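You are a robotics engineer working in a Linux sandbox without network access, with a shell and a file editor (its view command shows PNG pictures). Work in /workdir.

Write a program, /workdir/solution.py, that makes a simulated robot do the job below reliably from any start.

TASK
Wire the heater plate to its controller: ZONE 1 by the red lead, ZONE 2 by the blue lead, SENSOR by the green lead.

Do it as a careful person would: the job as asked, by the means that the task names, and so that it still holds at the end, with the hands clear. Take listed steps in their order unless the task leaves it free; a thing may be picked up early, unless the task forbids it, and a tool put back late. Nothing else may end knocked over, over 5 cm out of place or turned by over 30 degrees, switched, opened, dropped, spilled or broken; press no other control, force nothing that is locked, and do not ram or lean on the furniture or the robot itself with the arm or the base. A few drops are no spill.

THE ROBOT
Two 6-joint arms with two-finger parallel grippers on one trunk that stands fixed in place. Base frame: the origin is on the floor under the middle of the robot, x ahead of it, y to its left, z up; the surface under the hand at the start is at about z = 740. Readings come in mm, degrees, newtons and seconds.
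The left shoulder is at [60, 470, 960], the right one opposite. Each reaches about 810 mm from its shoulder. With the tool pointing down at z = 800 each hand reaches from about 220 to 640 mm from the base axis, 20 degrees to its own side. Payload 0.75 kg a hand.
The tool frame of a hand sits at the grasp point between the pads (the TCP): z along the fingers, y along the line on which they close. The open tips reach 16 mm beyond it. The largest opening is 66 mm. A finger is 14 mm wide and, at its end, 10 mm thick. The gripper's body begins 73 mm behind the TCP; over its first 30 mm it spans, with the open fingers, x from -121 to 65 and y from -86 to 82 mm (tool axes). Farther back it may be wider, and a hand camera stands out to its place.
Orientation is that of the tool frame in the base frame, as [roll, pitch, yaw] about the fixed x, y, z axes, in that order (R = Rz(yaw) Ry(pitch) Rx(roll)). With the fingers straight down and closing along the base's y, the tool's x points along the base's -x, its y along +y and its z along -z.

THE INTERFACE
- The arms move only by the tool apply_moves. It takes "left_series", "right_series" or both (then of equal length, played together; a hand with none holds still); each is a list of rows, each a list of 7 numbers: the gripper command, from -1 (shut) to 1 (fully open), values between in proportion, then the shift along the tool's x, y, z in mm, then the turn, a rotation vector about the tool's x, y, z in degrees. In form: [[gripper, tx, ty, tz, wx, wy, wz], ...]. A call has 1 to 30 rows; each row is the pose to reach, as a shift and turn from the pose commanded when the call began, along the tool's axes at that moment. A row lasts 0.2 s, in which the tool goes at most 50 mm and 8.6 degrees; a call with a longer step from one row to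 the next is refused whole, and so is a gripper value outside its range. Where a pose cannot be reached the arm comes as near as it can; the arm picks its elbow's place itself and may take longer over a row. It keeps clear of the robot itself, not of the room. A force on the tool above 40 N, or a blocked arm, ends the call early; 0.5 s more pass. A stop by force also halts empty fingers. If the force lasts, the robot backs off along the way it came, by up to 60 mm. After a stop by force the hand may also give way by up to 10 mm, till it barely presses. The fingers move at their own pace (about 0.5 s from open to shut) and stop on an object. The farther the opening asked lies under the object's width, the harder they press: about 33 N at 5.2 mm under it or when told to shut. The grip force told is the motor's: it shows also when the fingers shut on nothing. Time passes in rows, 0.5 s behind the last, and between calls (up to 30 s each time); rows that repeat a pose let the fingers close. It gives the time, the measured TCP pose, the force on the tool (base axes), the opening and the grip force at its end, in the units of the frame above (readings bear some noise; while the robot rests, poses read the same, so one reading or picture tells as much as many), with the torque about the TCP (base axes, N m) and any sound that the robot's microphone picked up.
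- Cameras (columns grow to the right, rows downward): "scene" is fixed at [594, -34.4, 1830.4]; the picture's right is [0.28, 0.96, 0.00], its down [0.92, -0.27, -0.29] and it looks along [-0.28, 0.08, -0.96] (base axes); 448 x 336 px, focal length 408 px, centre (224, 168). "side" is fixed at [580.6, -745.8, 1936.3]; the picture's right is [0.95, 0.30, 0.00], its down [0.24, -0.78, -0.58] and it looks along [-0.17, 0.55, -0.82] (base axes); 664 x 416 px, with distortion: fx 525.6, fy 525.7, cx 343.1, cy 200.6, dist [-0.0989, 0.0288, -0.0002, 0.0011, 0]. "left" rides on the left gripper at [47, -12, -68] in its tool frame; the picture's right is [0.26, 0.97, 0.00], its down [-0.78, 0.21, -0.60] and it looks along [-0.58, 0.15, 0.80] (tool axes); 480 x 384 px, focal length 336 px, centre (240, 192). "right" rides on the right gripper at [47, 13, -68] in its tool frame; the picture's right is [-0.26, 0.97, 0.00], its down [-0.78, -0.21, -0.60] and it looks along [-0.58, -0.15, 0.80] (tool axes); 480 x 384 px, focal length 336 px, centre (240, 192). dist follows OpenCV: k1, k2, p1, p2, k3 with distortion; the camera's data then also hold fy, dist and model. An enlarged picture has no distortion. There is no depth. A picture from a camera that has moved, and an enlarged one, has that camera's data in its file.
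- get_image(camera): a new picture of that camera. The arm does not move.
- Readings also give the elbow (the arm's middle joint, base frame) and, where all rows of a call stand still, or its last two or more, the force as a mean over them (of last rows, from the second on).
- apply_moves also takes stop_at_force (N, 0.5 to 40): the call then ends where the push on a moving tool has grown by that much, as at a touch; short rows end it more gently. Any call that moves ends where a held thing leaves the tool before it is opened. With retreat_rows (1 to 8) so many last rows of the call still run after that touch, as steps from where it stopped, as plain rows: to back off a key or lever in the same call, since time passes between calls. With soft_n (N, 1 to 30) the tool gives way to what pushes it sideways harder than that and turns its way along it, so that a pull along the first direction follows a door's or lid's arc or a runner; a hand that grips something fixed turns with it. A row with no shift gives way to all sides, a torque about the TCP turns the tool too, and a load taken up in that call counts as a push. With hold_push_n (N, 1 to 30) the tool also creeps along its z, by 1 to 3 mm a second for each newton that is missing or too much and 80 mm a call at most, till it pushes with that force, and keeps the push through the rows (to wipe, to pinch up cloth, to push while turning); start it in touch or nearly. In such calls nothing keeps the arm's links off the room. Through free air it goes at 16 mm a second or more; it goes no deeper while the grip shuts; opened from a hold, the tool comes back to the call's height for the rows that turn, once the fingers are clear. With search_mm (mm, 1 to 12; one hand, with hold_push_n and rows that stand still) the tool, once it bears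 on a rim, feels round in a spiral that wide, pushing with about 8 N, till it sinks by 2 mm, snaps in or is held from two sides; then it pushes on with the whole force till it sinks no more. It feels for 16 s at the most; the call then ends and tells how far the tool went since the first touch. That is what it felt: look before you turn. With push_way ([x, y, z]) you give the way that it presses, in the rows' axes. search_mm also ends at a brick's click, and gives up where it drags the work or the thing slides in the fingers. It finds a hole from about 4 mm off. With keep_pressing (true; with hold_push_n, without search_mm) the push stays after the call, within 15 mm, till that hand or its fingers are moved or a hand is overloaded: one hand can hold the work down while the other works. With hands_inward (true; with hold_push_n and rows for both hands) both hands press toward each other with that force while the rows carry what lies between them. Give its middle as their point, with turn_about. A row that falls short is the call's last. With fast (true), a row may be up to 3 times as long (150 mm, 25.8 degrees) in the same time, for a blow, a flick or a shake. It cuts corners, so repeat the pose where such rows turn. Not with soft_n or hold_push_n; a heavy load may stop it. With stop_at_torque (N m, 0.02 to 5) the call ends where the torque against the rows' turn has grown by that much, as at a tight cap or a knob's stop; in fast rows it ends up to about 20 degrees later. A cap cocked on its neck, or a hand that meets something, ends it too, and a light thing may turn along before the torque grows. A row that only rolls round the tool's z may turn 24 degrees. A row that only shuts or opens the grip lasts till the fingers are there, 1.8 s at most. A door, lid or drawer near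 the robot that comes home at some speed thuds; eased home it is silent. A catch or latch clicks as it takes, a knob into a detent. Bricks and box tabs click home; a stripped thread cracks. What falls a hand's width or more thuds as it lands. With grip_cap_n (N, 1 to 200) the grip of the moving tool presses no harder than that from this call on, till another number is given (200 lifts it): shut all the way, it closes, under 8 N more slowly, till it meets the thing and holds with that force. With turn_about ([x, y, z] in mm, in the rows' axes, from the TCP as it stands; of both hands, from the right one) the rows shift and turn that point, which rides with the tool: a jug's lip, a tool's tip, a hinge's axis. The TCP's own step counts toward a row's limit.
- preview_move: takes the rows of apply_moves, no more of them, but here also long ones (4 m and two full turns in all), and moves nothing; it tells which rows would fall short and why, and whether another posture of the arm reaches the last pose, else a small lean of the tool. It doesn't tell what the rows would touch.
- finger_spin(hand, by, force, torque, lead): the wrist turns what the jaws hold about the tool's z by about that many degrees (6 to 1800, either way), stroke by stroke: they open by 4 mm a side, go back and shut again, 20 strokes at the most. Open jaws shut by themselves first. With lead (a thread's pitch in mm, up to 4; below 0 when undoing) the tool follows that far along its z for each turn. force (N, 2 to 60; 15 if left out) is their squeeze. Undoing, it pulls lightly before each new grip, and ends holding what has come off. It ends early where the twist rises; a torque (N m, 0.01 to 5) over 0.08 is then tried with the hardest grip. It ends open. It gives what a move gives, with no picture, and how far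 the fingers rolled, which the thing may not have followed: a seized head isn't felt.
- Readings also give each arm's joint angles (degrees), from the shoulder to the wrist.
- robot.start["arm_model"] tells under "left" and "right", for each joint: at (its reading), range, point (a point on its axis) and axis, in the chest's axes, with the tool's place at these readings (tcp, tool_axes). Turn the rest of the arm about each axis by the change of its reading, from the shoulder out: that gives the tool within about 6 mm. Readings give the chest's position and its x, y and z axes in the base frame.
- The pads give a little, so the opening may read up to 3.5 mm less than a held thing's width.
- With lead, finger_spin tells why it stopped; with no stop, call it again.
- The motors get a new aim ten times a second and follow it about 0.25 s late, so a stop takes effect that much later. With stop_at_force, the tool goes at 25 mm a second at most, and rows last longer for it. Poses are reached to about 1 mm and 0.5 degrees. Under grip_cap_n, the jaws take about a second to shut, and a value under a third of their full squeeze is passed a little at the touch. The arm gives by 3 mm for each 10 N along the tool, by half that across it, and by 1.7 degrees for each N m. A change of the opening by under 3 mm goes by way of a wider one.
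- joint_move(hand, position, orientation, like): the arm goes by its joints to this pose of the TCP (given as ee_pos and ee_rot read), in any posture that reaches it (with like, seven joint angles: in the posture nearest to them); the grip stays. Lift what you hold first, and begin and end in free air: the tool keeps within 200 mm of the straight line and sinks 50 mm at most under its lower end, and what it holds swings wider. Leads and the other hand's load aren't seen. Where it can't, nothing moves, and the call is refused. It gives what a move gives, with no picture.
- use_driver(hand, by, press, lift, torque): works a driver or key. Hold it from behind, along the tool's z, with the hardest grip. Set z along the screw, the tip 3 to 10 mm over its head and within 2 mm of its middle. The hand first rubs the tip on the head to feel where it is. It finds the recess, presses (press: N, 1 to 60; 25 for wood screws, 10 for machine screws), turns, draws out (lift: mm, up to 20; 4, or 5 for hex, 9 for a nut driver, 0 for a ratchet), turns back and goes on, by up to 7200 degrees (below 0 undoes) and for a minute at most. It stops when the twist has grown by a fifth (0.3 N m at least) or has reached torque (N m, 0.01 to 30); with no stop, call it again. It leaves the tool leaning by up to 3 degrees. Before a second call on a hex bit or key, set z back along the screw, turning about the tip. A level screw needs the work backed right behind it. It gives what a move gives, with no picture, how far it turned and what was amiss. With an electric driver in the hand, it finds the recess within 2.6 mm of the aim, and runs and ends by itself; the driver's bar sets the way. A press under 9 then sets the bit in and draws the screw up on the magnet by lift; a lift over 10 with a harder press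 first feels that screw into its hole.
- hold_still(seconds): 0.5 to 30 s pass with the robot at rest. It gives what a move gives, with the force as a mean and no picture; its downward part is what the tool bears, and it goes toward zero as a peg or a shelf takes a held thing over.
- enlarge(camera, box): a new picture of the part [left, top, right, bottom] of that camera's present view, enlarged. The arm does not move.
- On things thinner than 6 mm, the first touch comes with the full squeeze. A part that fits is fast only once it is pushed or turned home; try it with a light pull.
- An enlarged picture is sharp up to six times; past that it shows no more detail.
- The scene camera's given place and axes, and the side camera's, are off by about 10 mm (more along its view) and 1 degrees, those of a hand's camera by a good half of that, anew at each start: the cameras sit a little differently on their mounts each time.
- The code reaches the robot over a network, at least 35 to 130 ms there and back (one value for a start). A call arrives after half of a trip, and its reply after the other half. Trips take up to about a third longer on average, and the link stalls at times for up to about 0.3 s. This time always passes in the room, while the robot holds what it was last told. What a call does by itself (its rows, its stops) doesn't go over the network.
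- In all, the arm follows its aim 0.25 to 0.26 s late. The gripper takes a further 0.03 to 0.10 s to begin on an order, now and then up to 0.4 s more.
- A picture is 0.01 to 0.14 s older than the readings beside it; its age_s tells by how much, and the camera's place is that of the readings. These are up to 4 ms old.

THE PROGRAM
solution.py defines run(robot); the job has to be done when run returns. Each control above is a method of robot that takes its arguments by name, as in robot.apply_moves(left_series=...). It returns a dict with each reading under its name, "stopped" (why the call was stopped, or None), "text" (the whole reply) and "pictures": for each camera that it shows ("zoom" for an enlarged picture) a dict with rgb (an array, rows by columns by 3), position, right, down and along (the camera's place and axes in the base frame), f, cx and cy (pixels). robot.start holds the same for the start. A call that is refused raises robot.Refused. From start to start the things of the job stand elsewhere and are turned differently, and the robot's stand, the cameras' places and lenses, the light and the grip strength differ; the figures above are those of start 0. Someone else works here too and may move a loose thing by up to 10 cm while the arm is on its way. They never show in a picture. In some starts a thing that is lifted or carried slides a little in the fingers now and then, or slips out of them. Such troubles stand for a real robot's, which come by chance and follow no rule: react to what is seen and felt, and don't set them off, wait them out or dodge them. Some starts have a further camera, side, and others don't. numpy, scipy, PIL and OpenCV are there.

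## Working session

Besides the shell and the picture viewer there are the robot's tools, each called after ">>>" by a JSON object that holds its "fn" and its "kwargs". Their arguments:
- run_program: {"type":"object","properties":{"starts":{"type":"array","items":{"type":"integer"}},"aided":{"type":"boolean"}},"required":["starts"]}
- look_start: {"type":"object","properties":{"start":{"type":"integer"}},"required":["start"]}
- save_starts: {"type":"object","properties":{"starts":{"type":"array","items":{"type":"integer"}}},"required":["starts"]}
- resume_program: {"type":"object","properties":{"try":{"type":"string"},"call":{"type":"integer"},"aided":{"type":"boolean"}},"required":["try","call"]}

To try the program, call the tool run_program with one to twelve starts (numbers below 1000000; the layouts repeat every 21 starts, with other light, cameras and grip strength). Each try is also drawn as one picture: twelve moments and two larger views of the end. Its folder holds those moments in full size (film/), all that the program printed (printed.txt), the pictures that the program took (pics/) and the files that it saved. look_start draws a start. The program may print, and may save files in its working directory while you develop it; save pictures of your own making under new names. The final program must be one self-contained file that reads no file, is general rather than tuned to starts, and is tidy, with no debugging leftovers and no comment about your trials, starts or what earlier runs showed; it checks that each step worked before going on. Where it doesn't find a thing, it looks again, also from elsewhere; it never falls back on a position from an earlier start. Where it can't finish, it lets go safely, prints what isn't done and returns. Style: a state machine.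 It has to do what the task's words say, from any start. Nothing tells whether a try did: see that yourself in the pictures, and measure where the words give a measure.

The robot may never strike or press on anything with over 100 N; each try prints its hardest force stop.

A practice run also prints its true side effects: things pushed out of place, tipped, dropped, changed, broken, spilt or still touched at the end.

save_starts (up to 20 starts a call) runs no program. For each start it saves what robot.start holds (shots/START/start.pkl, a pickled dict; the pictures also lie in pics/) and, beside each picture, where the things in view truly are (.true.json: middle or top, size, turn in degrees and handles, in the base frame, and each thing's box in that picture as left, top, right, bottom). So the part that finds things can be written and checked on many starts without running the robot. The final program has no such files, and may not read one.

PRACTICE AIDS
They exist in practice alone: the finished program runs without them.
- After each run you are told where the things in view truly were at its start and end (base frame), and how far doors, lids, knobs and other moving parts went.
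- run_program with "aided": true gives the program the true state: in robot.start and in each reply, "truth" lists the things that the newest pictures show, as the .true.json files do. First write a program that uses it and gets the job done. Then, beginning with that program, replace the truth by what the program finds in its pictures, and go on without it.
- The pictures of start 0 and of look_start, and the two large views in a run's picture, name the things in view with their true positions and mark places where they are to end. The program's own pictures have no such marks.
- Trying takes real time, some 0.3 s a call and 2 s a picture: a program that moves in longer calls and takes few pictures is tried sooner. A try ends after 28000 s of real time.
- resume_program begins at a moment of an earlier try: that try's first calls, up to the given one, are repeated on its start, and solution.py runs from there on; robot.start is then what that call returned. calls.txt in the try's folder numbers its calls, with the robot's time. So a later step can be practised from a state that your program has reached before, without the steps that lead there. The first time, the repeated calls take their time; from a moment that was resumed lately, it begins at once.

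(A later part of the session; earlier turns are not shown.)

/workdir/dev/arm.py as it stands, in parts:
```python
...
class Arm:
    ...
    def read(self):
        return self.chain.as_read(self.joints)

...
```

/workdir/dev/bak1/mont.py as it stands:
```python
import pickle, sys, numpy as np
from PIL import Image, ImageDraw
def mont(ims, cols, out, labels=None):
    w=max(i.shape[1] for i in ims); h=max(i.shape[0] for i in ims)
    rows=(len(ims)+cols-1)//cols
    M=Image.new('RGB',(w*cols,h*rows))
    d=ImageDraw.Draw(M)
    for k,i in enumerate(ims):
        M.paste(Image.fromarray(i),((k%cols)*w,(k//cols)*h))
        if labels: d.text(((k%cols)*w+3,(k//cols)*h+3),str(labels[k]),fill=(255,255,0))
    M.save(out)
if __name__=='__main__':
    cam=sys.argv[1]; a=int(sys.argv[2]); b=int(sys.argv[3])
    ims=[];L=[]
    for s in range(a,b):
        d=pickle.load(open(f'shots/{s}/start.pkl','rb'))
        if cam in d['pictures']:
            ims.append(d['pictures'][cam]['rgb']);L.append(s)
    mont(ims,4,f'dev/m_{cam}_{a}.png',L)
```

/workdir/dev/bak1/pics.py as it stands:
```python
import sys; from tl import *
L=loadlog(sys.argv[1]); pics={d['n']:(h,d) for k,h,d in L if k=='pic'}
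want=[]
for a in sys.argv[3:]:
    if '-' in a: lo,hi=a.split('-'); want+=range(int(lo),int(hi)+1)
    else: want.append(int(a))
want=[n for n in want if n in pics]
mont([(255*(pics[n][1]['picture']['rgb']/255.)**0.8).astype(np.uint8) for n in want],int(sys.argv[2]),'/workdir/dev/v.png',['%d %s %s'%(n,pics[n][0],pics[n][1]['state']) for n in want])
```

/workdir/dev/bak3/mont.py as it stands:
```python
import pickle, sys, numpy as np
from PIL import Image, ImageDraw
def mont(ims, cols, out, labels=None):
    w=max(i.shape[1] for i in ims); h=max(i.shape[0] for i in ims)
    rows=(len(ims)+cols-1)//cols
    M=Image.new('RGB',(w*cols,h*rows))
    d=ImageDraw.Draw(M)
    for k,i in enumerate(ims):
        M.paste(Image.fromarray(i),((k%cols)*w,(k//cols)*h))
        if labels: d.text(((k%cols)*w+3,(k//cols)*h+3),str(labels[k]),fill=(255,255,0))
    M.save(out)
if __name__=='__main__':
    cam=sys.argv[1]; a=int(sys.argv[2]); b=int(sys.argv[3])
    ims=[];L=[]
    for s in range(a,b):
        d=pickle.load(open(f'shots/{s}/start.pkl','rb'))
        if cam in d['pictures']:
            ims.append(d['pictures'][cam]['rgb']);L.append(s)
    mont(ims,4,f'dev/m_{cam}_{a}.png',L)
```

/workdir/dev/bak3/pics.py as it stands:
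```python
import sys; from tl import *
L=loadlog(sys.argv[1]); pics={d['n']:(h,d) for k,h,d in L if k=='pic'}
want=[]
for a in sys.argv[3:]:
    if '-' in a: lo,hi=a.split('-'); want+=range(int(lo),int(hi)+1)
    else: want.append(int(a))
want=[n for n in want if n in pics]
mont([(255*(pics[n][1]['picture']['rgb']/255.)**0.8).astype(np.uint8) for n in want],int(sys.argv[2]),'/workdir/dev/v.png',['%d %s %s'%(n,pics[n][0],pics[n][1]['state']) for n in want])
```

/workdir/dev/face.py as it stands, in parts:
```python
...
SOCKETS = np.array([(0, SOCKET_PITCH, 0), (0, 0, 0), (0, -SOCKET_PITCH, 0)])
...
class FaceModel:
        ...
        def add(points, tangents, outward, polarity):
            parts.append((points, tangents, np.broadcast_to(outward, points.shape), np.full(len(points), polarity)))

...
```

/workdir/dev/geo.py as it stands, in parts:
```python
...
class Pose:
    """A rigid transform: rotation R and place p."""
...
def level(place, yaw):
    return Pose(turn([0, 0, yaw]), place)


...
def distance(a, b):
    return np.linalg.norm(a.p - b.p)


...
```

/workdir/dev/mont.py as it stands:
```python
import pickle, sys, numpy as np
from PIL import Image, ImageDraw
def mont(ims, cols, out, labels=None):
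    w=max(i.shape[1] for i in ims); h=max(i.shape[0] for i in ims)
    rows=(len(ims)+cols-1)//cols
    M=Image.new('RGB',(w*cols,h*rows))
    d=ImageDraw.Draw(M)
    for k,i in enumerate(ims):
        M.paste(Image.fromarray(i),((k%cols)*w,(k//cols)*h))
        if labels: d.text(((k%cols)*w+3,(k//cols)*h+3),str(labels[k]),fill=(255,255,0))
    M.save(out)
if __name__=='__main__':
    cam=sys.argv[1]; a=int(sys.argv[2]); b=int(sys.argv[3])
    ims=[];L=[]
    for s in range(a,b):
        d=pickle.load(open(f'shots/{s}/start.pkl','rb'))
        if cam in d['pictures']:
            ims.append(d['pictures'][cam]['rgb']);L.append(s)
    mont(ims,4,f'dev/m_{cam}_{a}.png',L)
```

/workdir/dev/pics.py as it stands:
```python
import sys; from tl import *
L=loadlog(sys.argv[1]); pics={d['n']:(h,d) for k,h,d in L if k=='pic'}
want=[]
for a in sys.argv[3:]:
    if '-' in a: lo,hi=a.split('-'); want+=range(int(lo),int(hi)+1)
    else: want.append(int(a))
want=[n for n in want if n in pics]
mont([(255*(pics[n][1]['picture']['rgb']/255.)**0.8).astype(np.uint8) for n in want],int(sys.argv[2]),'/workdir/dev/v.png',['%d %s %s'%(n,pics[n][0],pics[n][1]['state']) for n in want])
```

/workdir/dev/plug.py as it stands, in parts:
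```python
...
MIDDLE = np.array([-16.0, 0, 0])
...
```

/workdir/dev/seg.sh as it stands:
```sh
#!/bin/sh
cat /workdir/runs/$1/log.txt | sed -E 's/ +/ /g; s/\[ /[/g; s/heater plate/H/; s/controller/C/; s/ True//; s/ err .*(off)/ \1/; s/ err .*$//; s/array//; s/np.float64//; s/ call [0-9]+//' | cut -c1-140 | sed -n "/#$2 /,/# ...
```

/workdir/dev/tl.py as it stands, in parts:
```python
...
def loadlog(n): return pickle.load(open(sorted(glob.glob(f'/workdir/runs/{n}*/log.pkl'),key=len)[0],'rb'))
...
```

```bash
cd /workdir/dev; cat > t43.py <<'E'
from tl import *
import os,re
for f in ('arm','world'): exec(open(f'/workdir/dev/{f}.py').read())
SL={'red':(0,2),'blue':(1,0),'green':(2,1)}
rows=[]
for d in [d for r in sys.argv[1:] for d in glob.glob(f'/workdir/runs/{r}*')]:
    if not os.path.exists(d+'/log.pkl') or 'FORCED' in open(d+'/log.txt').read(): continue
    L=[a for k,h,a in pickle.load(open(d+'/log.pkl','rb')) if k=='pic']
    known={c:[] for c in SL}; done=set()
    for i,a in enumerate(L):
        if a['state']=='verify' and a['colour'] not in done:
            c=a['colour']; done.add(c); k=a['device']; s=Pose(*a['faces'][k])@Pose(p=SOCKETS[SL[c][k]]); pl=sorted(before[c],key=lambda p:-p.p[1])
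            after=[t for b in L[i+1:i+4] for t in b['truth'] or [] if t['name']==c+' plug' and t['centre'][2]<760]
            if len(pl)==2 and after:
                o=pl[1-k]; m=o(MIDDLE); t=after[0]
                rows.append((c,int(d.split('start')[1])%21,'CH'[k],int(distance(s,o)),int(m[0]),int(t['centre'][0]-m[0]),int(t['centre'][1]-m[1]),int(o.yaw),int((t['yaw']+270)%360-180),os.path.basename(d)))
        for t in a['truth'] or []:
            c=t['name'].split()[0]
            if t['name'].endswith('plug') and t['centre'][2]<756:
                p=level(t['centre'],t['yaw']+90)@Pose(p=(16,0,0))
                known[c]=[p]+sorted([q for q in known[c] if distance(q,p)>130],key=lambda q:-distance(q,p))[:1]
        if a['state']=='hover': before={c:list(v) for c,v in known.items()}
for r in sorted(rows):
    if r[0]!='red' and (abs(r[5])>8 or r[3]>470): print(*r)
E
python3 t43.py 019 02[0-5] 030
```

```text
blue 0 C 432 334 12 -1 -53 -16 025_start21
blue 0 C 433 334 12 -3 -55 -17 023_start0
blue 2 H 335 377 19 18 50 -8 024_start2
blue 2 H 335 377 19 20 50 -5 023_start2
blue 2 H 343 376 18 20 50 0 019_start23
blue 3 H 354 370 13 31 53 26 024_start3
blue 4 C 364 351 -29 -82 -79 -138 024_start4
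blue 4 C 407 318 -12 -31 -84 -136 019_start25
blue 5 C 614 456 -22 69 -29 -65 022_start26
blue 5 H 457 340 -22 105 98 86 023_start26
blue 6 H 333 360 9 28 33 10 019_start27
blue 6 H 339 329 11 64 59 40 025_start27
blue 9 H 297 360 36 95 53 6 022_start30
blue 9 H 335 369 29 36 53 2 024_start9
blue 9 H 344 376 39 64 43 8 019_start9
blue 10 H 375 362 19 43 53 38 024_start10
blue 10 H 377 363 18 40 53 37 022_start31
blue 13 C 380 315 13 -23 -48 -34 022_start34
blue 13 C 381 315 14 -25 -48 -36 024_start13
blue 14 C 548 440 -30 88 -40 -52 022_start35
blue 14 H 404 375 11 43 49 27 023_start35
blue 14 H 421 378 9 36 43 34 023_start14
blue 15 H 344 316 26 51 56 46 025_start15
blue 17 H 256 315 -12 12 40 -111 019_start38
blue 18 H 357 342 -51 42 104 -171 022_start39
blue 18 H 380 326 -27 48 106 -180 024_start18
blue 19 H 380 393 21 63 63 56 024_start19
blue 20 H 368 396 12 41 51 40 023_start20
green 1 C 472 282 0 -5 -49 -41 019_start22
green 3 H 472 262 -2 -9 56 54 024_start3
green 4 C 432 298 9 -21 -51 -23 024_start4
green 5 H 476 333 -54 98 83 94 022_start26
green 5 H 488 317 -72 12 87 97 023_start26
green 5 H 490 322 -97 -87 75 97 019_start26
green 7 H 408 300 13 7 59 24 022_start28
green 7 H 411 298 13 10 59 28 023_start7
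green 10 H 362 273 18 34 57 15 024_start10
green 10 H 364 272 23 37 57 15 022_start31
green 11 C 400 342 9 -30 -50 -20 019_start11
green 11 C 413 342 10 -28 -50 -21 022_start32
green 11 C 413 342 10 -27 -50 -20 023_start11
green 12 C 475 340 4 -18 -50 -31 023_start12
green 12 C 477 340 3 -18 -50 -32 022_start33
green 14 C 475 268 0 6 -53 -50 023_start35
green 14 C 476 268 1 5 -53 -50 023_start14
green 14 C 476 268 1 11 -53 -50 022_start35
green 16 C 408 289 -15 -86 -83 -69 024_start16
green 18 C 480 265 -4 11 -53 -56 022_start39
green 18 C 483 263 -2 8 -52 -58 024_start18
```

```bash
cd /workdir/dev; python3 an.py 023_start26 | cut -c1-100; python3 - <<'E'
from tl import *
for run in ('023_start26','023_start5','019_start26'):
    L=[a for k,h,a in loadlog(run) if k=='pic']; last={}
    out=[]
    for a in L:
        for t in a['truth'] or []:
            if t['name']=='green plug':
                k=t['centre'][1]>100; v=(int(t['centre'][0]),int(t['centre'][1]),int(t['yaw']+90))
                if t['centre'][2]<760 and (k not in last or np.abs(np.subtract(v,last[k])).max()>8): out.append(f"#{a['n']}{v}"); last[k]=v
    print(run,*out)
L=[a for k,h,a in loadlog('023_start26') if k=='pic']
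print([(a['n'],h) for k,h,a in loadlog('023_start26') if k=='pic' and a['state']=='survey'])
E
```

```text
023_start26 
  [blue C ASIDE #12] h(L 28 0 0 0) SET_DOWN@17 
  [red C #22] h(L 22 0 12 0) push snap 
  [red H #32] h(R 28 16 0 0) push snap 
  [blue H #46] h(R 22 0 0 0) SET_DOWN@51 h(R 16 0 0 0) SET_DOWN@57 h(L 45 -16 0 0) push snap 
  [blue C #69] h(L 28 0 0 0) held?grip@74 RECOVER@74 SLIP:recover RECOVER@74 h(L 28 0 0 0) push snap
  [green H #93] h(L 45 -16 0 0) push snap 
  [green C #103] FIND_LEAD@103 DRAW@103 h(L 28 0 0 0) push snap
023_start26 #0(317, 386, 46) #0(279, -158, -54) #28(329, 390, 56) #38(326, 366, 64) #40(273, -170, -63) #52(318, 370, 80) #52(270, -175, -75) #85(270, -170, -85) #99(251, 382, 96) #110(306, 389, 88)
023_start5 #0(317, 386, 46) #0(279, -158, -54) #29(330, 390, 57) #39(332, 363, 64) #40(272, -173, -55) #42(272, -175, -67) #93(268, -180, -76) #97(337, 359, 78) #97(273, -190, -74)
019_start26 #0(317, 386, 46) #0(279, -158, -54) #22(325, 380, 69) #22(274, -162, -67) #45(273, -162, -76) #76(318, 349, 61) #77(225, 293, 97)
[(8, 'left'), (9, 'left'), (10, 'right'), (11, 'right'), (18, 'left'), (19, 'left'), (20, 'right'), (21, 'right'), (42, 'right'), (43, 'right'), (44, 'left'), (45, 'left'), (75, 'left'), (76, 'left'), (77, 'right'), (78, 'right'), (89, 'left'), (90, 'left'), (91, 'right'), (92, 'right'), (110, 'left'), (111, 'left'), (112, 'right'), (113, 'right')]
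```

```bash
cd /workdir/dev; python3 pics.py 023_start26 3 89 90 91 103 104 105; ./seg.sh 023_start26 102 111 | cut -c1-150
```

```text
 #102 face 136/142 [592.2 -18.6 784.5] -29.6
 #102 socket green [-1.1 -0.1 1.2] q0.80 T[576. -12. 785.] y-29 t-1
 #103 loose {'g': [(242, 395, 97)]}
FIND_LEAD 466s
PINCH 482s
 haul green left [28 0 0 0] [259. 318.4 749.5] y114.9 t0.0 [73.5 7.4 10.4] opening 66.0 tool [300.2 380.8 998. ]
 pinched 4.0 [-2.6, 1.5, 7.9] [256.7, 319.4, 758.9] time_s: 522.2 | left_ee_pos: [256.7, 319.4, 758.9] | left_ee_rot: [179.7, 28.4, -56.9] |
DRAW 524s
 haul green left [28 0 0 0] [259. 318.4 749.5] y114.9 t0.0 [73.5 7.4 10.4] opening 4.0 tool [260.5 319. 788.7]
SURVEY 531s
 #110 loose {'g': [(303, 404, 88)]}
 #111 loose {'g': [(303, 406, 88)]}
```

View /workdir/dev/v.png

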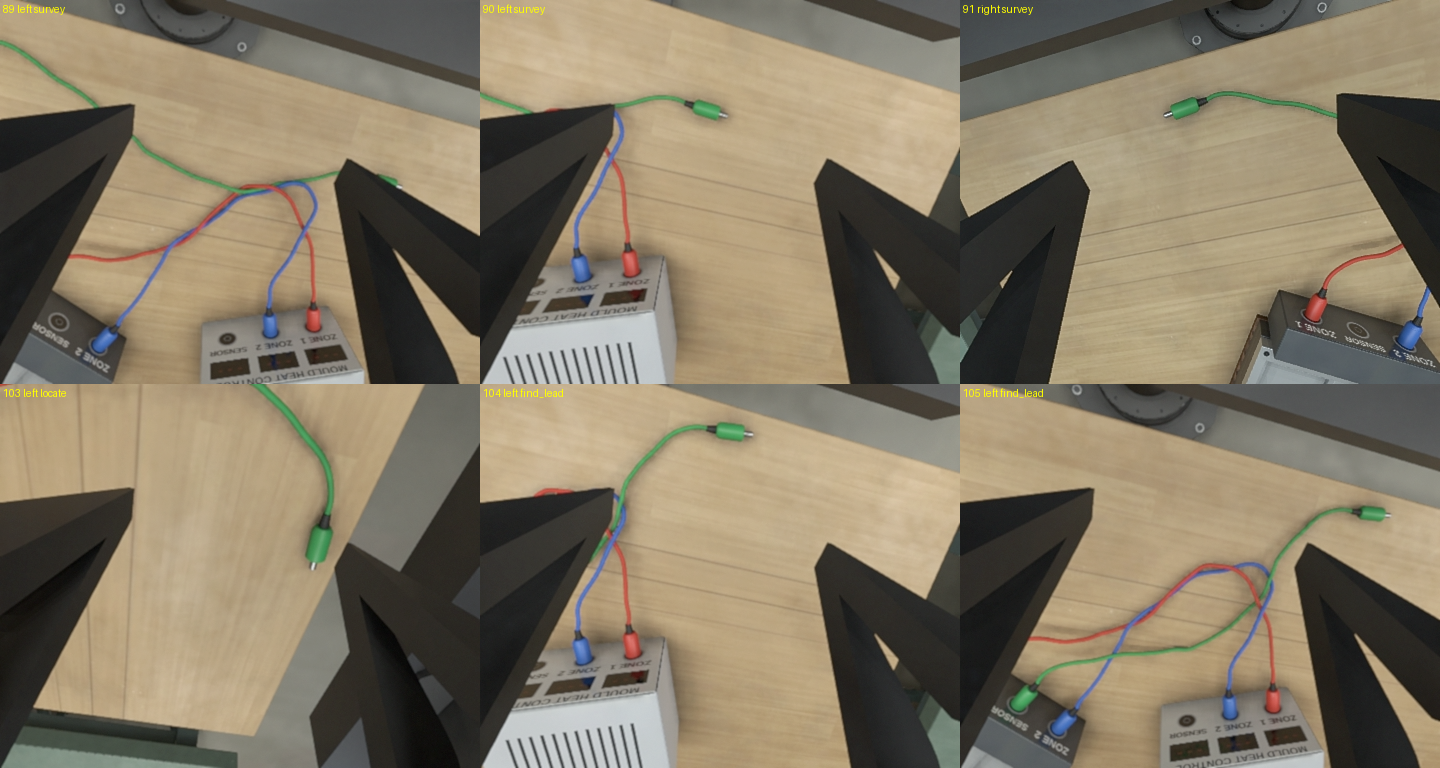

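```bash
cd /workdir/dev; sed -n '/FORCED over the edge blue/,/#70 /p' ../runs/030_start2/log.txt | cut -c1-120 | head -40; python3 pics.py 030_start2 3 52 53 54 56 57 58
```

```text
FORCED over the edge blue
  width 38.6
RECOVER 238s call 157 blue heater plate 
SURVEY 241s call 159
  #52 loose {'g': [(295, -206, -49)]}
  #53 loose {'g': [(294, -201, -50)]}
  #54 loose {'b': [(196, 128, 104)], 'g': [(294, 361, 50)]}
  #55 loose {'g': [(293, 362, 50)]}
CHOOSE 259s call 170
PLAN 259s call 170 blue heater plate 
FIND_LEAD 259s call 170
CHOOSE 272s call 179
SEARCH 272s call 179 blue heater plate 
  #60 loose {'g': [(294, -201, -50)]}
  #61 loose {'g': [(295, -206, -49)]}
  #62 loose {}
  #63 loose {}
  #64 loose {'g': [(296, -205, -49)]}
  #65 loose {}
  #66 loose {'g': [(295, -206, -49)]}
  #67 loose {'g': [(294, 362, 50)]}
  #68 loose {'b': [(195, 129, 96)], 'g': [(293, 361, 50)]}
CHOOSE 298s call 198
PLAN 298s call 198 blue heater plate 
FIND_LEAD 298s call 198
CHOOSE 311s call 207
SEARCH 311s call 207 blue heater plate 
  #73 loose {'g': [(294, -201, -49)]}
  #74 loose {'g': [(295, -206, -49)]}
  #75 loose {}
  #76 loose {}
  #77 loose {'g': [(296, -205, -49)]}
  #78 loose {}
  #79 loose {'g': [(295, -206, -49)]}
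  #80 loose {'g': [(293, 362, 50)]}
  #81 loose {'b': [(196, 129, 95)], 'g': [(293, 360, 50)]}
CHOOSE 339s call 226
PLAN 339s call 226 blue heater plate 
FIND_LEAD 339s call 226
CHOOSE 352s call 235
```

View /workdir/dev/v.png

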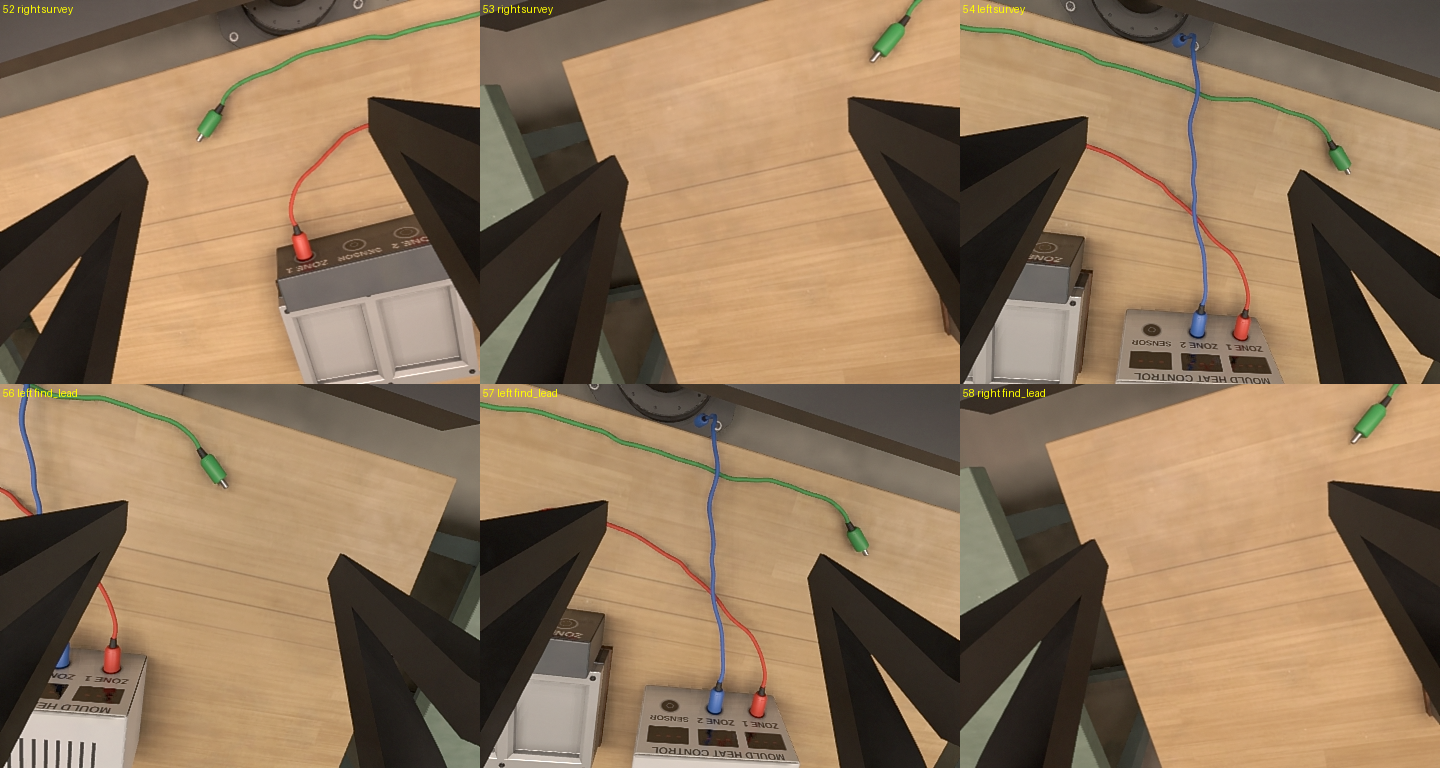

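```bash
cd /workdir/dev; wc -l *.py | tail -40; cat build.sh; cat main.py
```

```text
    16 show.py
    16 t1.py
     9 t10.py
    14 t11.py
    21 t12.py
    17 t13.py
    27 t14.py
     8 t15.py
    23 t16.py
    13 t17.py
    10 t18.py
    16 t19.py
    50 t2.py
    20 t20.py
    26 t21.py
    16 t22.py
    36 t23.py
    14 t24.py
     6 t25.py
     7 t3.py
    13 t30.py
    22 t31.py
    12 t32.py
    25 t33.py
     9 t34.py
    21 t35.py
    15 t36.py
    21 t4.py
    28 t40.py
    16 t41.py
    25 t42.py
    24 t43.py
    18 t5.py
    18 t6.py
    10 t7.py
    13 t8.py
    12 t9.py
    22 tl.py
   197 world.py
  5533 total
cd /workdir/dev; cat geo.py hand.py plug.py face.py kin.py arm.py world.py plan.py main.py "$@" > ../solution.py; python3 -c "import ast;ast.parse(open('../solution.py').read())"


# The job

# Places from which a hand looks at its side of the table: x, y, z and tilt.
LOOKOUTS = ((320, 360, 1090, -20), (280, 120, 1090, -20), (400, 250, 1050, -10), (330, 500, 1050, -20),
            (260, 220, 1050, -30), (480, 380, 1030, -10), (330, 80, 1020, -10))
# Postures in which a hand looks at the near (0) or the far (1) face: swing, lean, angle ahead and distance.
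POSTURES = ((0, 0, -10, 45, 330), (0, -40, -10, 45, 330), (1, -40, 45, 16, 270))
# Ways in which a plug may have swivelled between the fingertips.
SWIVELS = [Pose(turn([0, pitch, 0]), (0, 0, 9)) @ Pose(p=(0, 0, -9)) for pitch in (0, -22, 22, -45, 45)]
HELD_WIDTH = (15.0, 20.0)
PINCHED_WIDTH = (0.8, 9.0)
HOME_GAP = 3.0
MOST_ATTEMPTS = 12
MOST_MOVES_ASIDE = 3
MOST_HAULS = 5
MOST_ROUNDS = 2
MOST_STOPS = 50


class Job:
    """One end of one lead on its way to its socket, or only out of the way."""

    def __init__(self, colour, device, plug=None, in_socket=False, aside=False):
        self.colour, self.device, self.plug, self.in_socket, self.aside = colour, device, plug, in_socket, aside
        self.arm = self.grasp = self.spot = self.held = self.crossing = None
        self.roll = self.neighbour = self.plans = self.pushes = self.bumps = 0
        self.failed, self.seen_by = [], set()
        self.laying = self.troubled = False

    @property
    def socket(self):
        return self.device.socket(self.colour)

    def tool_at(self, depth, above=0):
        """The tool's pose with the pin that deep in the socket."""
        return self.socket @ rolled(self.roll) @ Pose(p=(depth - PIN_LENGTH, 0, above)) @ self.held.inv()

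    def offset(self):
        """Where the held plug's pin tip is, seen from the socket."""
        return (self.socket.inv() @ self.arm.tool @ self.held)((PIN_LENGTH, 0, 0))

    @property
    def gripped(self):
        return self.held is not None and HELD_WIDTH[0] < self.arm.opening < HELD_WIDTH[1]

    @property
    def slip(self):
        """The plug's pose in the fingers, seen from the planned one."""
        return self.grasp.hold @ self.held

    def well_held(self):
        return -6 < self.slip.p[0] < 7 and self.slip.p[2] > -5 and angle_between(self.slip, Pose()) < 12


Haul = collections.namedtuple("Haul", "colour arm grasp piece goal")


class Wiring:
    """The state machine: each state is a method that returns the next one."""

    def __init__(self, robot):
        self.link = Link(robot)
        self.arms = [Arm(self.link, "left"), Arm(self.link, "right")]
        self.devices = [Device("controller", FaceModel(False, -42, 84), (150, 200, 130)),
                        Device("heater plate", FaceModel(True, -44.2, 36), (220, 230, 84))]
        self.belief = Belief(self.arms, self.devices)
        self.leads = Leads(self.devices)
        self.attempts, self.moves_aside, self.searches, self.hauls = (collections.Counter() for _ in range(4))
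        self.job = self.haul = self.working = None
        self.rounds, self.stops = 1, 0

    def run(self):
        """Goes from state to state. A stopped or refused move, or a fit that breaks down, leads to recover."""
        state = self.calibrate
        while state and self.stops < 2 * MOST_STOPS:
            try:
                state = state()
            except (Stopped, self.link.robot.Refused, np.linalg.LinAlgError, cv2.error):
                self.stops += 1
                state = self.recover
        for device, colour in itertools.product(self.devices, LEADS):
            if colour not in device.seated:
                print(f"Not done: the {colour} lead isn't in {LEADS[colour]} of the {device.name}.")

    # Moving and looking

    def travel(self, arm, goal, **options):
        if self.working not in (None, arm):
            self.park(self.working)
        self.working = arm
        arm.move(*route(arm, self.devices, goal), **options)

    def park(self, arm):
        arm.move(*route(arm, self.devices, Pose(POINTING_DOWN, (300, 380 * arm.side, 1000))), pace=45)
        self.working = None

    def let_go(self, arm):
        arm.set_opening(max(PICK_OPENING - 4, arm.opening + 12 * (arm.grip < -0.9)))
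        above = arm.tool.moved(20 * UP)
        arm.move(above, above.moved(30 * UP) @ Pose(p=(10, 0, -20)), pace=15)

    def look_from(self, arm, tool):
        self.travel(arm, tool, pace=45)
        arm.set_opening(FULL_OPENING)
        return arm.look()

    def look_down(self, arm, x, y, z, tilt):
        return self.look_from(arm, Pose(leaning(tilt), (x, y * arm.side, z)))

    def face_viewpoint(self, arm, device, swing, aim):
        return device.pose and viewpoint(arm, self.devices, device.pose(aim), device.pose.yaw + swing, 35, 18, 230)

    def arms_for(self, device):
        return sorted(self.arms, key=lambda arm: arm.side * (50 - device.pose.p[1]))

    def lying_plugs(self, view, colour, way=(0, 0, 0)):
        def lies_free(plug):
            place = view.on_level(view.project(plug(MIDDLE)), LYING_Z)
            ray = unit(place - view.pose.p)
            seated = [np.linalg.norm(np.cross(ray, end(MIDDLE) - place)) < 70 for end in self.leads.seated(colour)]
            return (not any(seated) and -20 - 0.12 * view.depth(place) < plug.p[2] - LYING_Z < 45
                    and 150 < place[0] < 800 and min(d.gap([place]) for d in self.devices) > -15)

        return [unrolled(plug, UP) for plug in find_plugs(view, colour, way) if lies_free(plug)]

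    def note_plugs(self, view):
        """Remembers the plugs that lie in the view, and returns them by colour."""
        seen = collections.defaultdict(list)
        for colour in LEADS:
            for plug in self.lying_plugs(view, colour):
                seen[colour].append(level(view.on_level(view.project(plug.p), LYING_Z), plug.yaw))
                self.leads.remember(colour, seen[colour][-1])
        return seen

    def see_plug(self, view, within):
        """Measures the job's plug anew; False if it isn't within that distance of where it was."""
        job, plugs = self.job, []
        if job.in_socket or within < 30:
            plug = track_plug(view, job.colour, [job.plug], variances(5, 5, 5, 3, 3, 5))
            plugs = [unrolled(plug, UP)] if plug else []
        if not plugs and not job.in_socket:
            plugs = self.lying_plugs(view, job.colour, job.plug.R[:, 0])
        near = [plug for plug in plugs if distance(plug, job.plug) < within]
        if near:
            job.plug = min(near, key=lambda plug: distance(plug, job.plug))
        return bool(near)

    def see_held(self, view):
        """Measures how the plug sits in the fingers; False if it isn't there."""
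        job, tool = self.job, self.job.arm.tool
        if not job.gripped:
            return False
        bare = copy.copy(view)
        bare.hidden = np.zeros_like(view.hidden)
        guesses = [tool @ swivel @ job.held for swivel in SWIVELS]
        plug = track_plug(bare, job.colour, guesses, variances(4, 4, 4, 4, 4, 4))
        if plug:
            held = tool.inv() @ plug
            job.held = unrolled(held, np.cross(held.R[:, 0], (0, 1, 0)) * np.sign(held.R[1, 1]))
        return bool(plug)

    def see_face(self, arm, device, view):
        if self.belief.observe(arm, device, view):
            return True
        seen = find_face(view, device.model)
        if seen is None or read_labels(view, device.model, seen, list(LEADS.values())) is None:
            return False
        self.belief.place(device, seen)
        return self.belief.observe(arm, device, view, seen)

    def see_socket(self, view, device, colour):
        """Notes whether the plug is home; returns its pose if it only hangs in the socket."""
        socket = device.socket(colour)
        plug = track_plug(view, colour, [socket], variances(5, 2, 2, 3, 3, 3))
        device.seated.discard(colour)
        if plug is None or np.linalg.norm(socket.inv()(plug.p)[1:]) > 8:
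            return None
        if socket.inv()(plug.p)[0] < -HOME_GAP:
            return unrolled(plug, UP)
        device.seated.add(colour)
        return None

    def read_face(self, arm, device):
        for (swing, height), lookout in zip(itertools.cycle(((0, 12), (20, 30), (-20, 30))), LOOKOUTS):
            tool = self.face_viewpoint(arm, device, swing, (0, 0, height))
            view = self.look_from(arm, tool) if tool else self.look_down(arm, *lookout[:2], 1020, 10)
            seen = find_face(view, device.model)
            if seen is None:
                device.pose = None
                continue
            self.belief.place(device, seen)
            places = read_labels(view, device.model, seen, list(LEADS.values()))
            if tool and places is not None and self.belief.observe(arm, device, view, seen):
                device.sockets = dict(zip(LEADS, places))
                return True
        return False

    def begin(self, colour, device, plug, in_socket=False):
        self.attempts[colour, device] += 1
        self.job = Job(colour, device, plug, in_socket)
        return self.plan

    def begin_aside(self, colour, plug):
        self.moves_aside[colour] += 1
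        ends = [d for d in self.devices if colour not in d.seated]
        headed_for = plug.moved((0, 4 * plug.yaw, 0))
        self.job = Job(colour, min(ends, key=lambda d: distance(d.pose, headed_for)), plug, aside=True)
        return self.plan

    # States

    def calibrate(self):
        """Finds each camera's place on its hand, and roughly the face that lies before it."""
        for arm, device in zip(self.arms, self.devices):
            arm.calibrate()
            seen = find_face(arm.view_of(arm.open_pictures[0]), device.model)
            if seen:
                self.belief.place(device, seen)
        for arm in self.arms:
            self.park(arm)
        return self.read_faces

    def read_faces(self):
        """Reads the labels of each face from near by."""
        for arms, device in zip((self.arms, self.arms[::-1]), self.devices):
            if not device.sockets and not any(self.read_face(arm, device) for arm in arms):
                print(f"The {device.name} wasn't found.")
                return self.finish
        return self.measure_joints

    def measure_joints(self):
        """Looks at the faces in unlike postures, which shows the offsets in the joints' readings."""
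        for arm, devices in zip(self.arms[::-1], (self.devices[::-1], self.devices)):
            for which, swing, *how in POSTURES:
                device = devices[which]
                tool = viewpoint(arm, self.devices, device.pose((0, 0, 12)), device.pose.yaw + swing * arm.side, *how)
                view = tool and self.look_from(arm, tool)
                seen = view and find_face(view, device.model)
                if seen and distance(seen, device.pose) < 90:
                    self.belief.observe(arm, device, view, seen)
        return self.survey

    def survey(self):
        """Looks over the table for the loose plugs."""
        self.job = None
        for lookouts in (LOOKOUTS[1::-1], LOOKOUTS[2:4]):
            for arm in sorted(self.arms, key=lambda arm: arm is not self.working):
                for lookout in lookouts:
                    view = self.look_down(arm, *lookout)
                    arm.open_pictures.append(view.picture)
                    self.note_plugs(view)
                if not self.attempts:
                    arm.calibrate()
            if self.leads.all_known():
                break
        return self.choose

    def choose(self):
        """Takes the leads in their order; of each, first the end that leaves the other one lying best."""
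        self.job = None
        for colour in LEADS:
            ends = [d for d in self.devices if colour not in d.seated and self.attempts[colour, d] < MOST_ATTEMPTS]
            if not ends:
                continue
            for other, plug in self.leads.under_bow(colour):
                if self.moves_aside[other] < MOST_MOVES_ASIDE:
                    return self.begin_aside(other, plug)
            plugs = sorted(self.leads.loose[colour], key=lambda plug: -plug.p[1])
            if not plugs:
                self.job = Job(colour, ends[0])
                return self.search
            if len(ends) == 2 and len(plugs) > 1:
                left, right = sorted(ends, key=lambda d: -d.pose.p[1])
                ways = ((left, plugs[0], plugs[-1]), (right, plugs[-1], plugs[0]))
                device, plug, _ = min(ways, key=lambda way: (self.hauls[colour, way[0]] // 3,
                                                             half_wired_cost(way[0].socket(colour), way[2])))
            else:
                ways = itertools.product(ends, plugs)
                device, plug = min(ways, key=lambda way: distance(way[0].socket(colour), way[1]))
            return self.begin(colour, device, plug)
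        return self.inspect

    def search(self):
        """Looks from more places for a plug of the job's lead."""
        job = self.job
        for arm in self.arms_for(job.device):
            for lookout in LOOKOUTS:
                if self.note_plugs(self.look_down(arm, *lookout))[job.colour]:
                    return self.choose
        self.searches[job.colour] += 1
        return self.inspect if self.searches[job.colour] % 2 else self.find_lead

    def plan(self):
        """Picks arm and grasp, and a spot on the table if the plug doesn't go straight to its socket."""
        job = self.job
        job.plans += 1
        options = plug_in_options(self.arms, self.devices, job.socket)
        spots = functools.cache(lambda: self.leads.spots(job.colour, job.plug))
        for room in np.add(PICK_ROOMS, 15 * job.bumps):
            choice = (not job.aside and plan_direct(options, self.devices, job.plug, job.failed, room)
                      or plan_relay(self.arms, options, self.devices, job.plug, job.failed, room, spots))
            if choice:
                break
        if not choice or job.plans > 7:
            self.leads.forget(job.colour, job.plug)
            return self.choose if job.aside else self.find_lead
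        job.arm, job.grasp, job.spot = (*choice, None)[:3]
        return self.hover if job.in_socket or job.arm in job.seen_by else self.locate

    def locate(self):
        """Looks at the plug from above, and if need be from either side of that."""
        job = self.job
        heading = (job.grasp.at(job.plug) @ Pose(POINTING_DOWN)).yaw
        for beside, swing in ((0, 0), (70, 30), (-70, -30)):
            tool = viewpoint(job.arm, self.devices, job.plug(MIDDLE + (0, beside, 0)), heading + swing, 0, 25, 280)
            seen = self.note_plugs(self.look_from(job.arm, tool))[job.colour] if tool else []
            seen = [plug for plug in seen if distance(plug, job.plug) < 220]
            if seen:
                job.plug = min(seen, key=lambda plug: distance(plug, job.plug))
                job.seen_by.add(job.arm)
                return self.plan
        self.leads.forget(job.colour, job.plug)
        return self.choose

    def hover(self):
        """Looks at the plug along the fingers. Another lead that lies on it is first moved aside."""
        job, arm, planned = self.job, self.job.arm, self.job.plug
        arm.set_opening(HOVER_OPENING)
        self.travel(arm, job.grasp.at(planned) @ HOVER)
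        view = arm.look()
        if angle_between(arm.tool, job.grasp.at(planned)) > 20 or not self.see_plug(view, 150):
            job.failed += [(arm, job.grasp)] * (job.plans > 3)
            job.seen_by.clear()
            return self.plan
        if distance(planned, job.plug) > 30 or angle_between(planned, job.plug) > 15:
            return self.plan
        job.neighbour = neighbour_offset(view, job.plug, job.colour)
        job.crossing = None if job.neighbour else crossing_lead(view, job.plug, job.colour)
        if job.crossing and not (job.aside or job.in_socket):
            other = job.crossing[0]
            plugs = sorted(self.leads.loose[other], key=lambda plug: distance(plug, job.plug))
            if plugs and distance(plugs[0], job.plug) < 300 and self.moves_aside[other] < MOST_MOVES_ASIDE:
                return self.begin_aside(other, plugs[0])
        return self.descend

    def descend(self):
        """Goes down by steps, so that nothing else gets between the fingers.

        Past a crossing lead they go shut. Beside another plug, one finger goes into the gap and pushes that away.
        """
        job, arm = self.job, self.job.arm
        stages = [(0, -25, 12, PICK_OPENING), (0, 0, 13, PICK_OPENING)]
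        if job.crossing:
            beside = -10 * job.crossing[1]
            stages[:1] = [(beside, -25, 14, 0), (beside, 0, 23, 0), (0, 0, 23, 0)]
        elif job.neighbour:
            beside = (job.neighbour - np.sign(job.neighbour) * (PICK_OPENING + 2)) / 2
            stages = [(beside, back, rise, PICK_OPENING) for back, rise in ((-25, 14), (0, 24), (0, 17), (0, 4))]
        for beside, back, rise, opening in stages:
            arm.set_opening(opening)
            tool = job.grasp.at(job.plug) @ Pose(p=(0, 0, back))
            arm.move(tool.moved(beside * job.plug.R[:, 1] + rise * UP), pace=15)
            if not self.see_plug(arm.look(), 25) and opening:
                job.seen_by.clear()
                self.let_go(arm)
                return self.plan
        for rise, high in ((8, 3), (12, 3), (12, 5)):
            goal = job.grasp.at(job.plug)
            arm.move(goal.moved(rise * UP), goal, pace=4)
            self.see_plug(arm.look(), 10)
            miss = job.plug.R.T @ (arm.tool.p - job.grasp.at(job.plug).p)
            if np.all(np.abs(miss) < (3.5, 4.5, high)):
                return self.grip
        job.failed.append((arm, job.grasp))
        self.let_go(arm)
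        return self.plan

    def grip(self):
        """Shuts the fingers, a little higher if their tips catch on the table, and lifts the plug."""
        job, arm = self.job, self.job.arm
        self.leads.remember(job.colour, job.plug)
        try:
            arm.set_opening(0)
        except Stopped:
            arm.set_opening(PICK_OPENING)
            arm.move(arm.tool.moved(8 * UP), job.grasp.at(job.plug).moved(2.5 * UP), pace=4)
            arm.set_opening(0)
        job.held = job.grasp.settled(arm.tool.inv() @ job.plug)
        if not job.gripped:
            if arm.opening < HELD_WIDTH[0] or job.in_socket:
                return self.recover
            self.let_go(arm)
            job.held = None
            job.failed.append((arm, job.grasp))
            return self.plan
        arm.move(arm.tool.moved(-35 * job.socket.R[:, 0] if job.in_socket else 45 * UP), pace=12)
        job.in_socket = False
        if not self.see_held(arm.look()):
            return self.recover
        self.leads.forget(job.colour, job.plug)
        return self.carry if job.well_held() and not job.spot else self.set_down

    def set_down(self):
        """Lays the plug on the table, to take it anew."""
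        job, arm = self.job, self.job.arm
        job.laying = True
        hold = job.held.inv() if angle_between(job.slip, Pose()) < 15 else job.grasp.hold
        spot = job.spot or spot_for(arm, self.devices, hold, self.leads.spots(job.colour, arm.tool @ job.held))
        goal = spot @ hold
        lowest = goal(np.r_[FINGER_TIP, job.held(rings(BARREL + BOOT + PIN))])[:, 2].min()
        goal = goal.moved(max(TABLE_Z - lowest, 0) * UP)
        self.travel(arm, goal.moved(40 * UP), pace=20)
        arm.move(goal.moved(2 * UP), pace=6)
        self.let_go(arm)
        self.leads.remember(job.colour, spot)
        if job.troubled:
            return self.inspect
        if job.aside or self.attempts[job.colour, job.device] >= MOST_ATTEMPTS:
            return self.survey
        return self.begin(job.colour, job.device, spot)

    def carry(self):
        """Brings the plug before its socket, and looks at both."""
        job, arm = self.job, self.job.arm
        cost, job.roll = best_roll(arm, self.devices, job.held.inv(), job.socket)
        if np.isinf(cost):
            return self.set_down
        self.travel(arm, job.tool_at(-36, np.interp(job.grasp.tilt, (25, 45), (85, 55))), pace=20)
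        view = arm.look()
        if not self.see_held(view):
            return self.recover
        job.troubled = not self.see_face(arm, job.device, view)
        return self.set_down if job.troubled else self.align

    def align(self):
        """Comes up to the socket by steps, till the pin is seen on its axis."""
        job, arm = self.job, self.job.arm
        for depth in (-20, -5, -5, -5, -5)[min(job.pushes, 1):]:
            if not job.well_held():
                return self.set_down
            arm.move(job.tool_at(depth), pace=15, way=job.socket.R[:, 0])
            view = arm.look()
            if not self.see_held(view):
                return self.recover
            seen = self.belief.observe(arm, job.device, view)
            if depth > -10 and seen and np.linalg.norm(job.offset()[1:]) < 1.0:
                break
        return self.push

    def push(self):
        """Steers the pin along the socket's axis, with more and more force once it is in, till it snaps home."""
        job, arm = self.job, self.job.arm
        job.pushes += 1
        self.link.heard = ""
        wanted, steer = 3, np.zeros(2)
        with contextlib.suppress(Stopped):
            for step in itertools.count():
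                depth = min(wanted, max(job.offset()[0], 0) + 3.5)
                goal = job.tool_at(depth).moved(job.socket.R[:, 1:] @ steer)
                arm.press(goal, 1.3 * (wanted - depth) * job.socket.R[:, 0])
                on_rim = job.offset()[0] < min(0.8 + np.linalg.norm(job.offset()[1:]), 2)
                if "snap" in self.link.heard or wanted > 30 or (on_rim and step > 4):
                    break
                steer = np.clip(steer - 0.7 * job.offset()[1:], -6, 6)
                wanted = 6 if on_rim else wanted + 3
        arm.relax()
        depth = job.offset()[0]
        if "snap" in self.link.heard or (job.pushes > 2 and depth > PIN_LENGTH - 1 and job.slip.p[0] > -3.5):
            return self.release
        arm.move(arm.tool.moved(-(depth + 14) * job.socket.R[:, 0]), pace=5)
        if not self.see_held(arm.look()):
            return self.recover
        fingers_in_the_way = depth > 7 and job.slip.p[0] < -3.5
        return self.set_down if fingers_in_the_way or job.pushes >= 4 else self.align

    def release(self):
        self.let_go(self.job.arm)
        return self.verify

    def verify(self):
        """Looks whether the plug is home; one that only hangs in the socket is taken again."""
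        job = self.job
        job.pushes = 0
        view = job.arm.look()
        self.belief.observe(job.arm, job.device, view)
        hanging = self.see_socket(view, job.device, job.colour)
        if hanging and self.attempts[job.colour, job.device] < MOST_ATTEMPTS:
            return self.begin(job.colour, job.device, hanging, in_socket=True)
        wired = len(self.leads.seated(job.colour)) == len(self.devices)
        return self.survey if wired and any(self.leads.loose.values()) else self.choose

    def find_lead(self):
        """Where no hand gets at a plug, or it isn't seen, plans to draw it into the open by its lead."""
        job, self.job = self.job, None
        self.hauls[job.colour, job.device] += 1
        if self.hauls[job.colour, job.device] > MOST_HAULS:
            self.attempts[job.colour, job.device] = MOST_ATTEMPTS
            return self.choose
        pieces = [piece for arm in self.arms for lookout in LOOKOUTS[:2]
                  for piece in find_lead_pieces(self.look_down(arm, *lookout), job.colour)]
        plug = pieces and (job.plug or self.leads.hidden_end(job.colour, pieces))
        pieces = [piece for piece in pieces if unit(plug.inv()(piece.p))[0] < -0.6]
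        choice = plan_haul(self.arms, self.devices, pieces, functools.partial(self.leads.hauls, job.colour, plug))
        if not choice:
            return self.choose
        self.haul = Haul(job.colour, *choice)
        return self.pinch

    def pinch(self):
        """Takes the lead itself off the table."""
        colour, arm, grasp, piece, _ = self.haul
        arm.set_opening(HOVER_OPENING)
        self.travel(arm, grasp.at(piece) @ HOVER)
        for back in (45, 0):
            seen = [other for other in find_lead_pieces(arm.look(), colour)
                    if distance(other, piece) < 80 and angle_between(other, piece) < 40]
            if not seen:
                return self.survey
            piece = min(seen, key=lambda other: distance(other, piece))
            arm.set_opening(PICK_OPENING)
            arm.move(grasp.at(piece).moved(14 * UP) @ Pose(p=(0, 0, -back)), pace=15)
        arm.pinch()
        arm.move(arm.tool.moved(30 * UP), pace=10)
        return self.draw if PINCHED_WIDTH[0] < arm.opening < PINCHED_WIDTH[1] else self.recover

    def draw(self):
        _, arm, grasp, piece, goal = self.haul
        self.travel(arm, goal.moved(arm.tool.p - grasp.at(piece).p - 15 * UP), pace=15)
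        self.let_go(arm)
        return self.survey

    def recover(self):
        """After a stop or a slip: lays down what is still held, lets go, and goes on from what is seen then."""
        job = self.job
        if self.working:
            self.working.relax()
            if job and job.gripped and not (job.pushes or job.in_socket or job.laying):
                job.spot, job.troubled = None, True
                return self.set_down
            self.let_go(self.working)
        if self.stops >= MOST_STOPS:
            return self.finish
        if not all(device.sockets for device in self.devices):
            return self.read_faces
        if job and (job.pushes or job.in_socket):
            return self.verify
        if job and job.grasp and not job.held:
            job.failed.append((job.arm, job.grasp))
            job.seen_by.clear()
            job.bumps += 1
            return self.plan
        return self.survey

    def inspect(self):
        """Looks at all sockets once more, and takes up again what isn't home."""
        self.job = None
        for device in sorted(self.devices, key=lambda d: self.arms_for(d)[0] is not self.working):
            arm = self.arms_for(device)[0]
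            hanging = {}
            for swing in (0, 20, -20):
                tool = self.face_viewpoint(arm, device, swing, (-12, 0, 0))
                view = tool and self.look_from(arm, tool)
                if view and self.see_face(arm, device, view):
                    doubtful = [colour for colour in LEADS if not hanging or colour not in device.seated]
                    hanging = {colour: self.see_socket(view, device, colour) for colour in doubtful}
                    if len(device.seated) == len(LEADS):
                        break
            for colour, plug in hanging.items():
                if plug and self.attempts[colour, device] < MOST_ATTEMPTS:
                    return self.begin(colour, device, plug, in_socket=True)
        undone = [end for end in itertools.product(LEADS, self.devices) if end[0] not in end[1].seated]
        if any(self.attempts[end] < MOST_ATTEMPTS for end in undone):
            return self.choose
        return self.start_over if undone and self.rounds < MOST_ROUNDS else self.finish

    def start_over(self):
        """Gives the ends that were given up another round, with the leads as they lie now."""
        self.rounds += 1
        for counter in (self.attempts, self.moves_aside, self.hauls):
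            counter.clear()
        return self.survey

    def finish(self):
        if self.working:
            self.park(self.working)
        return None


def run(robot):
    Wiring(robot).run()
```

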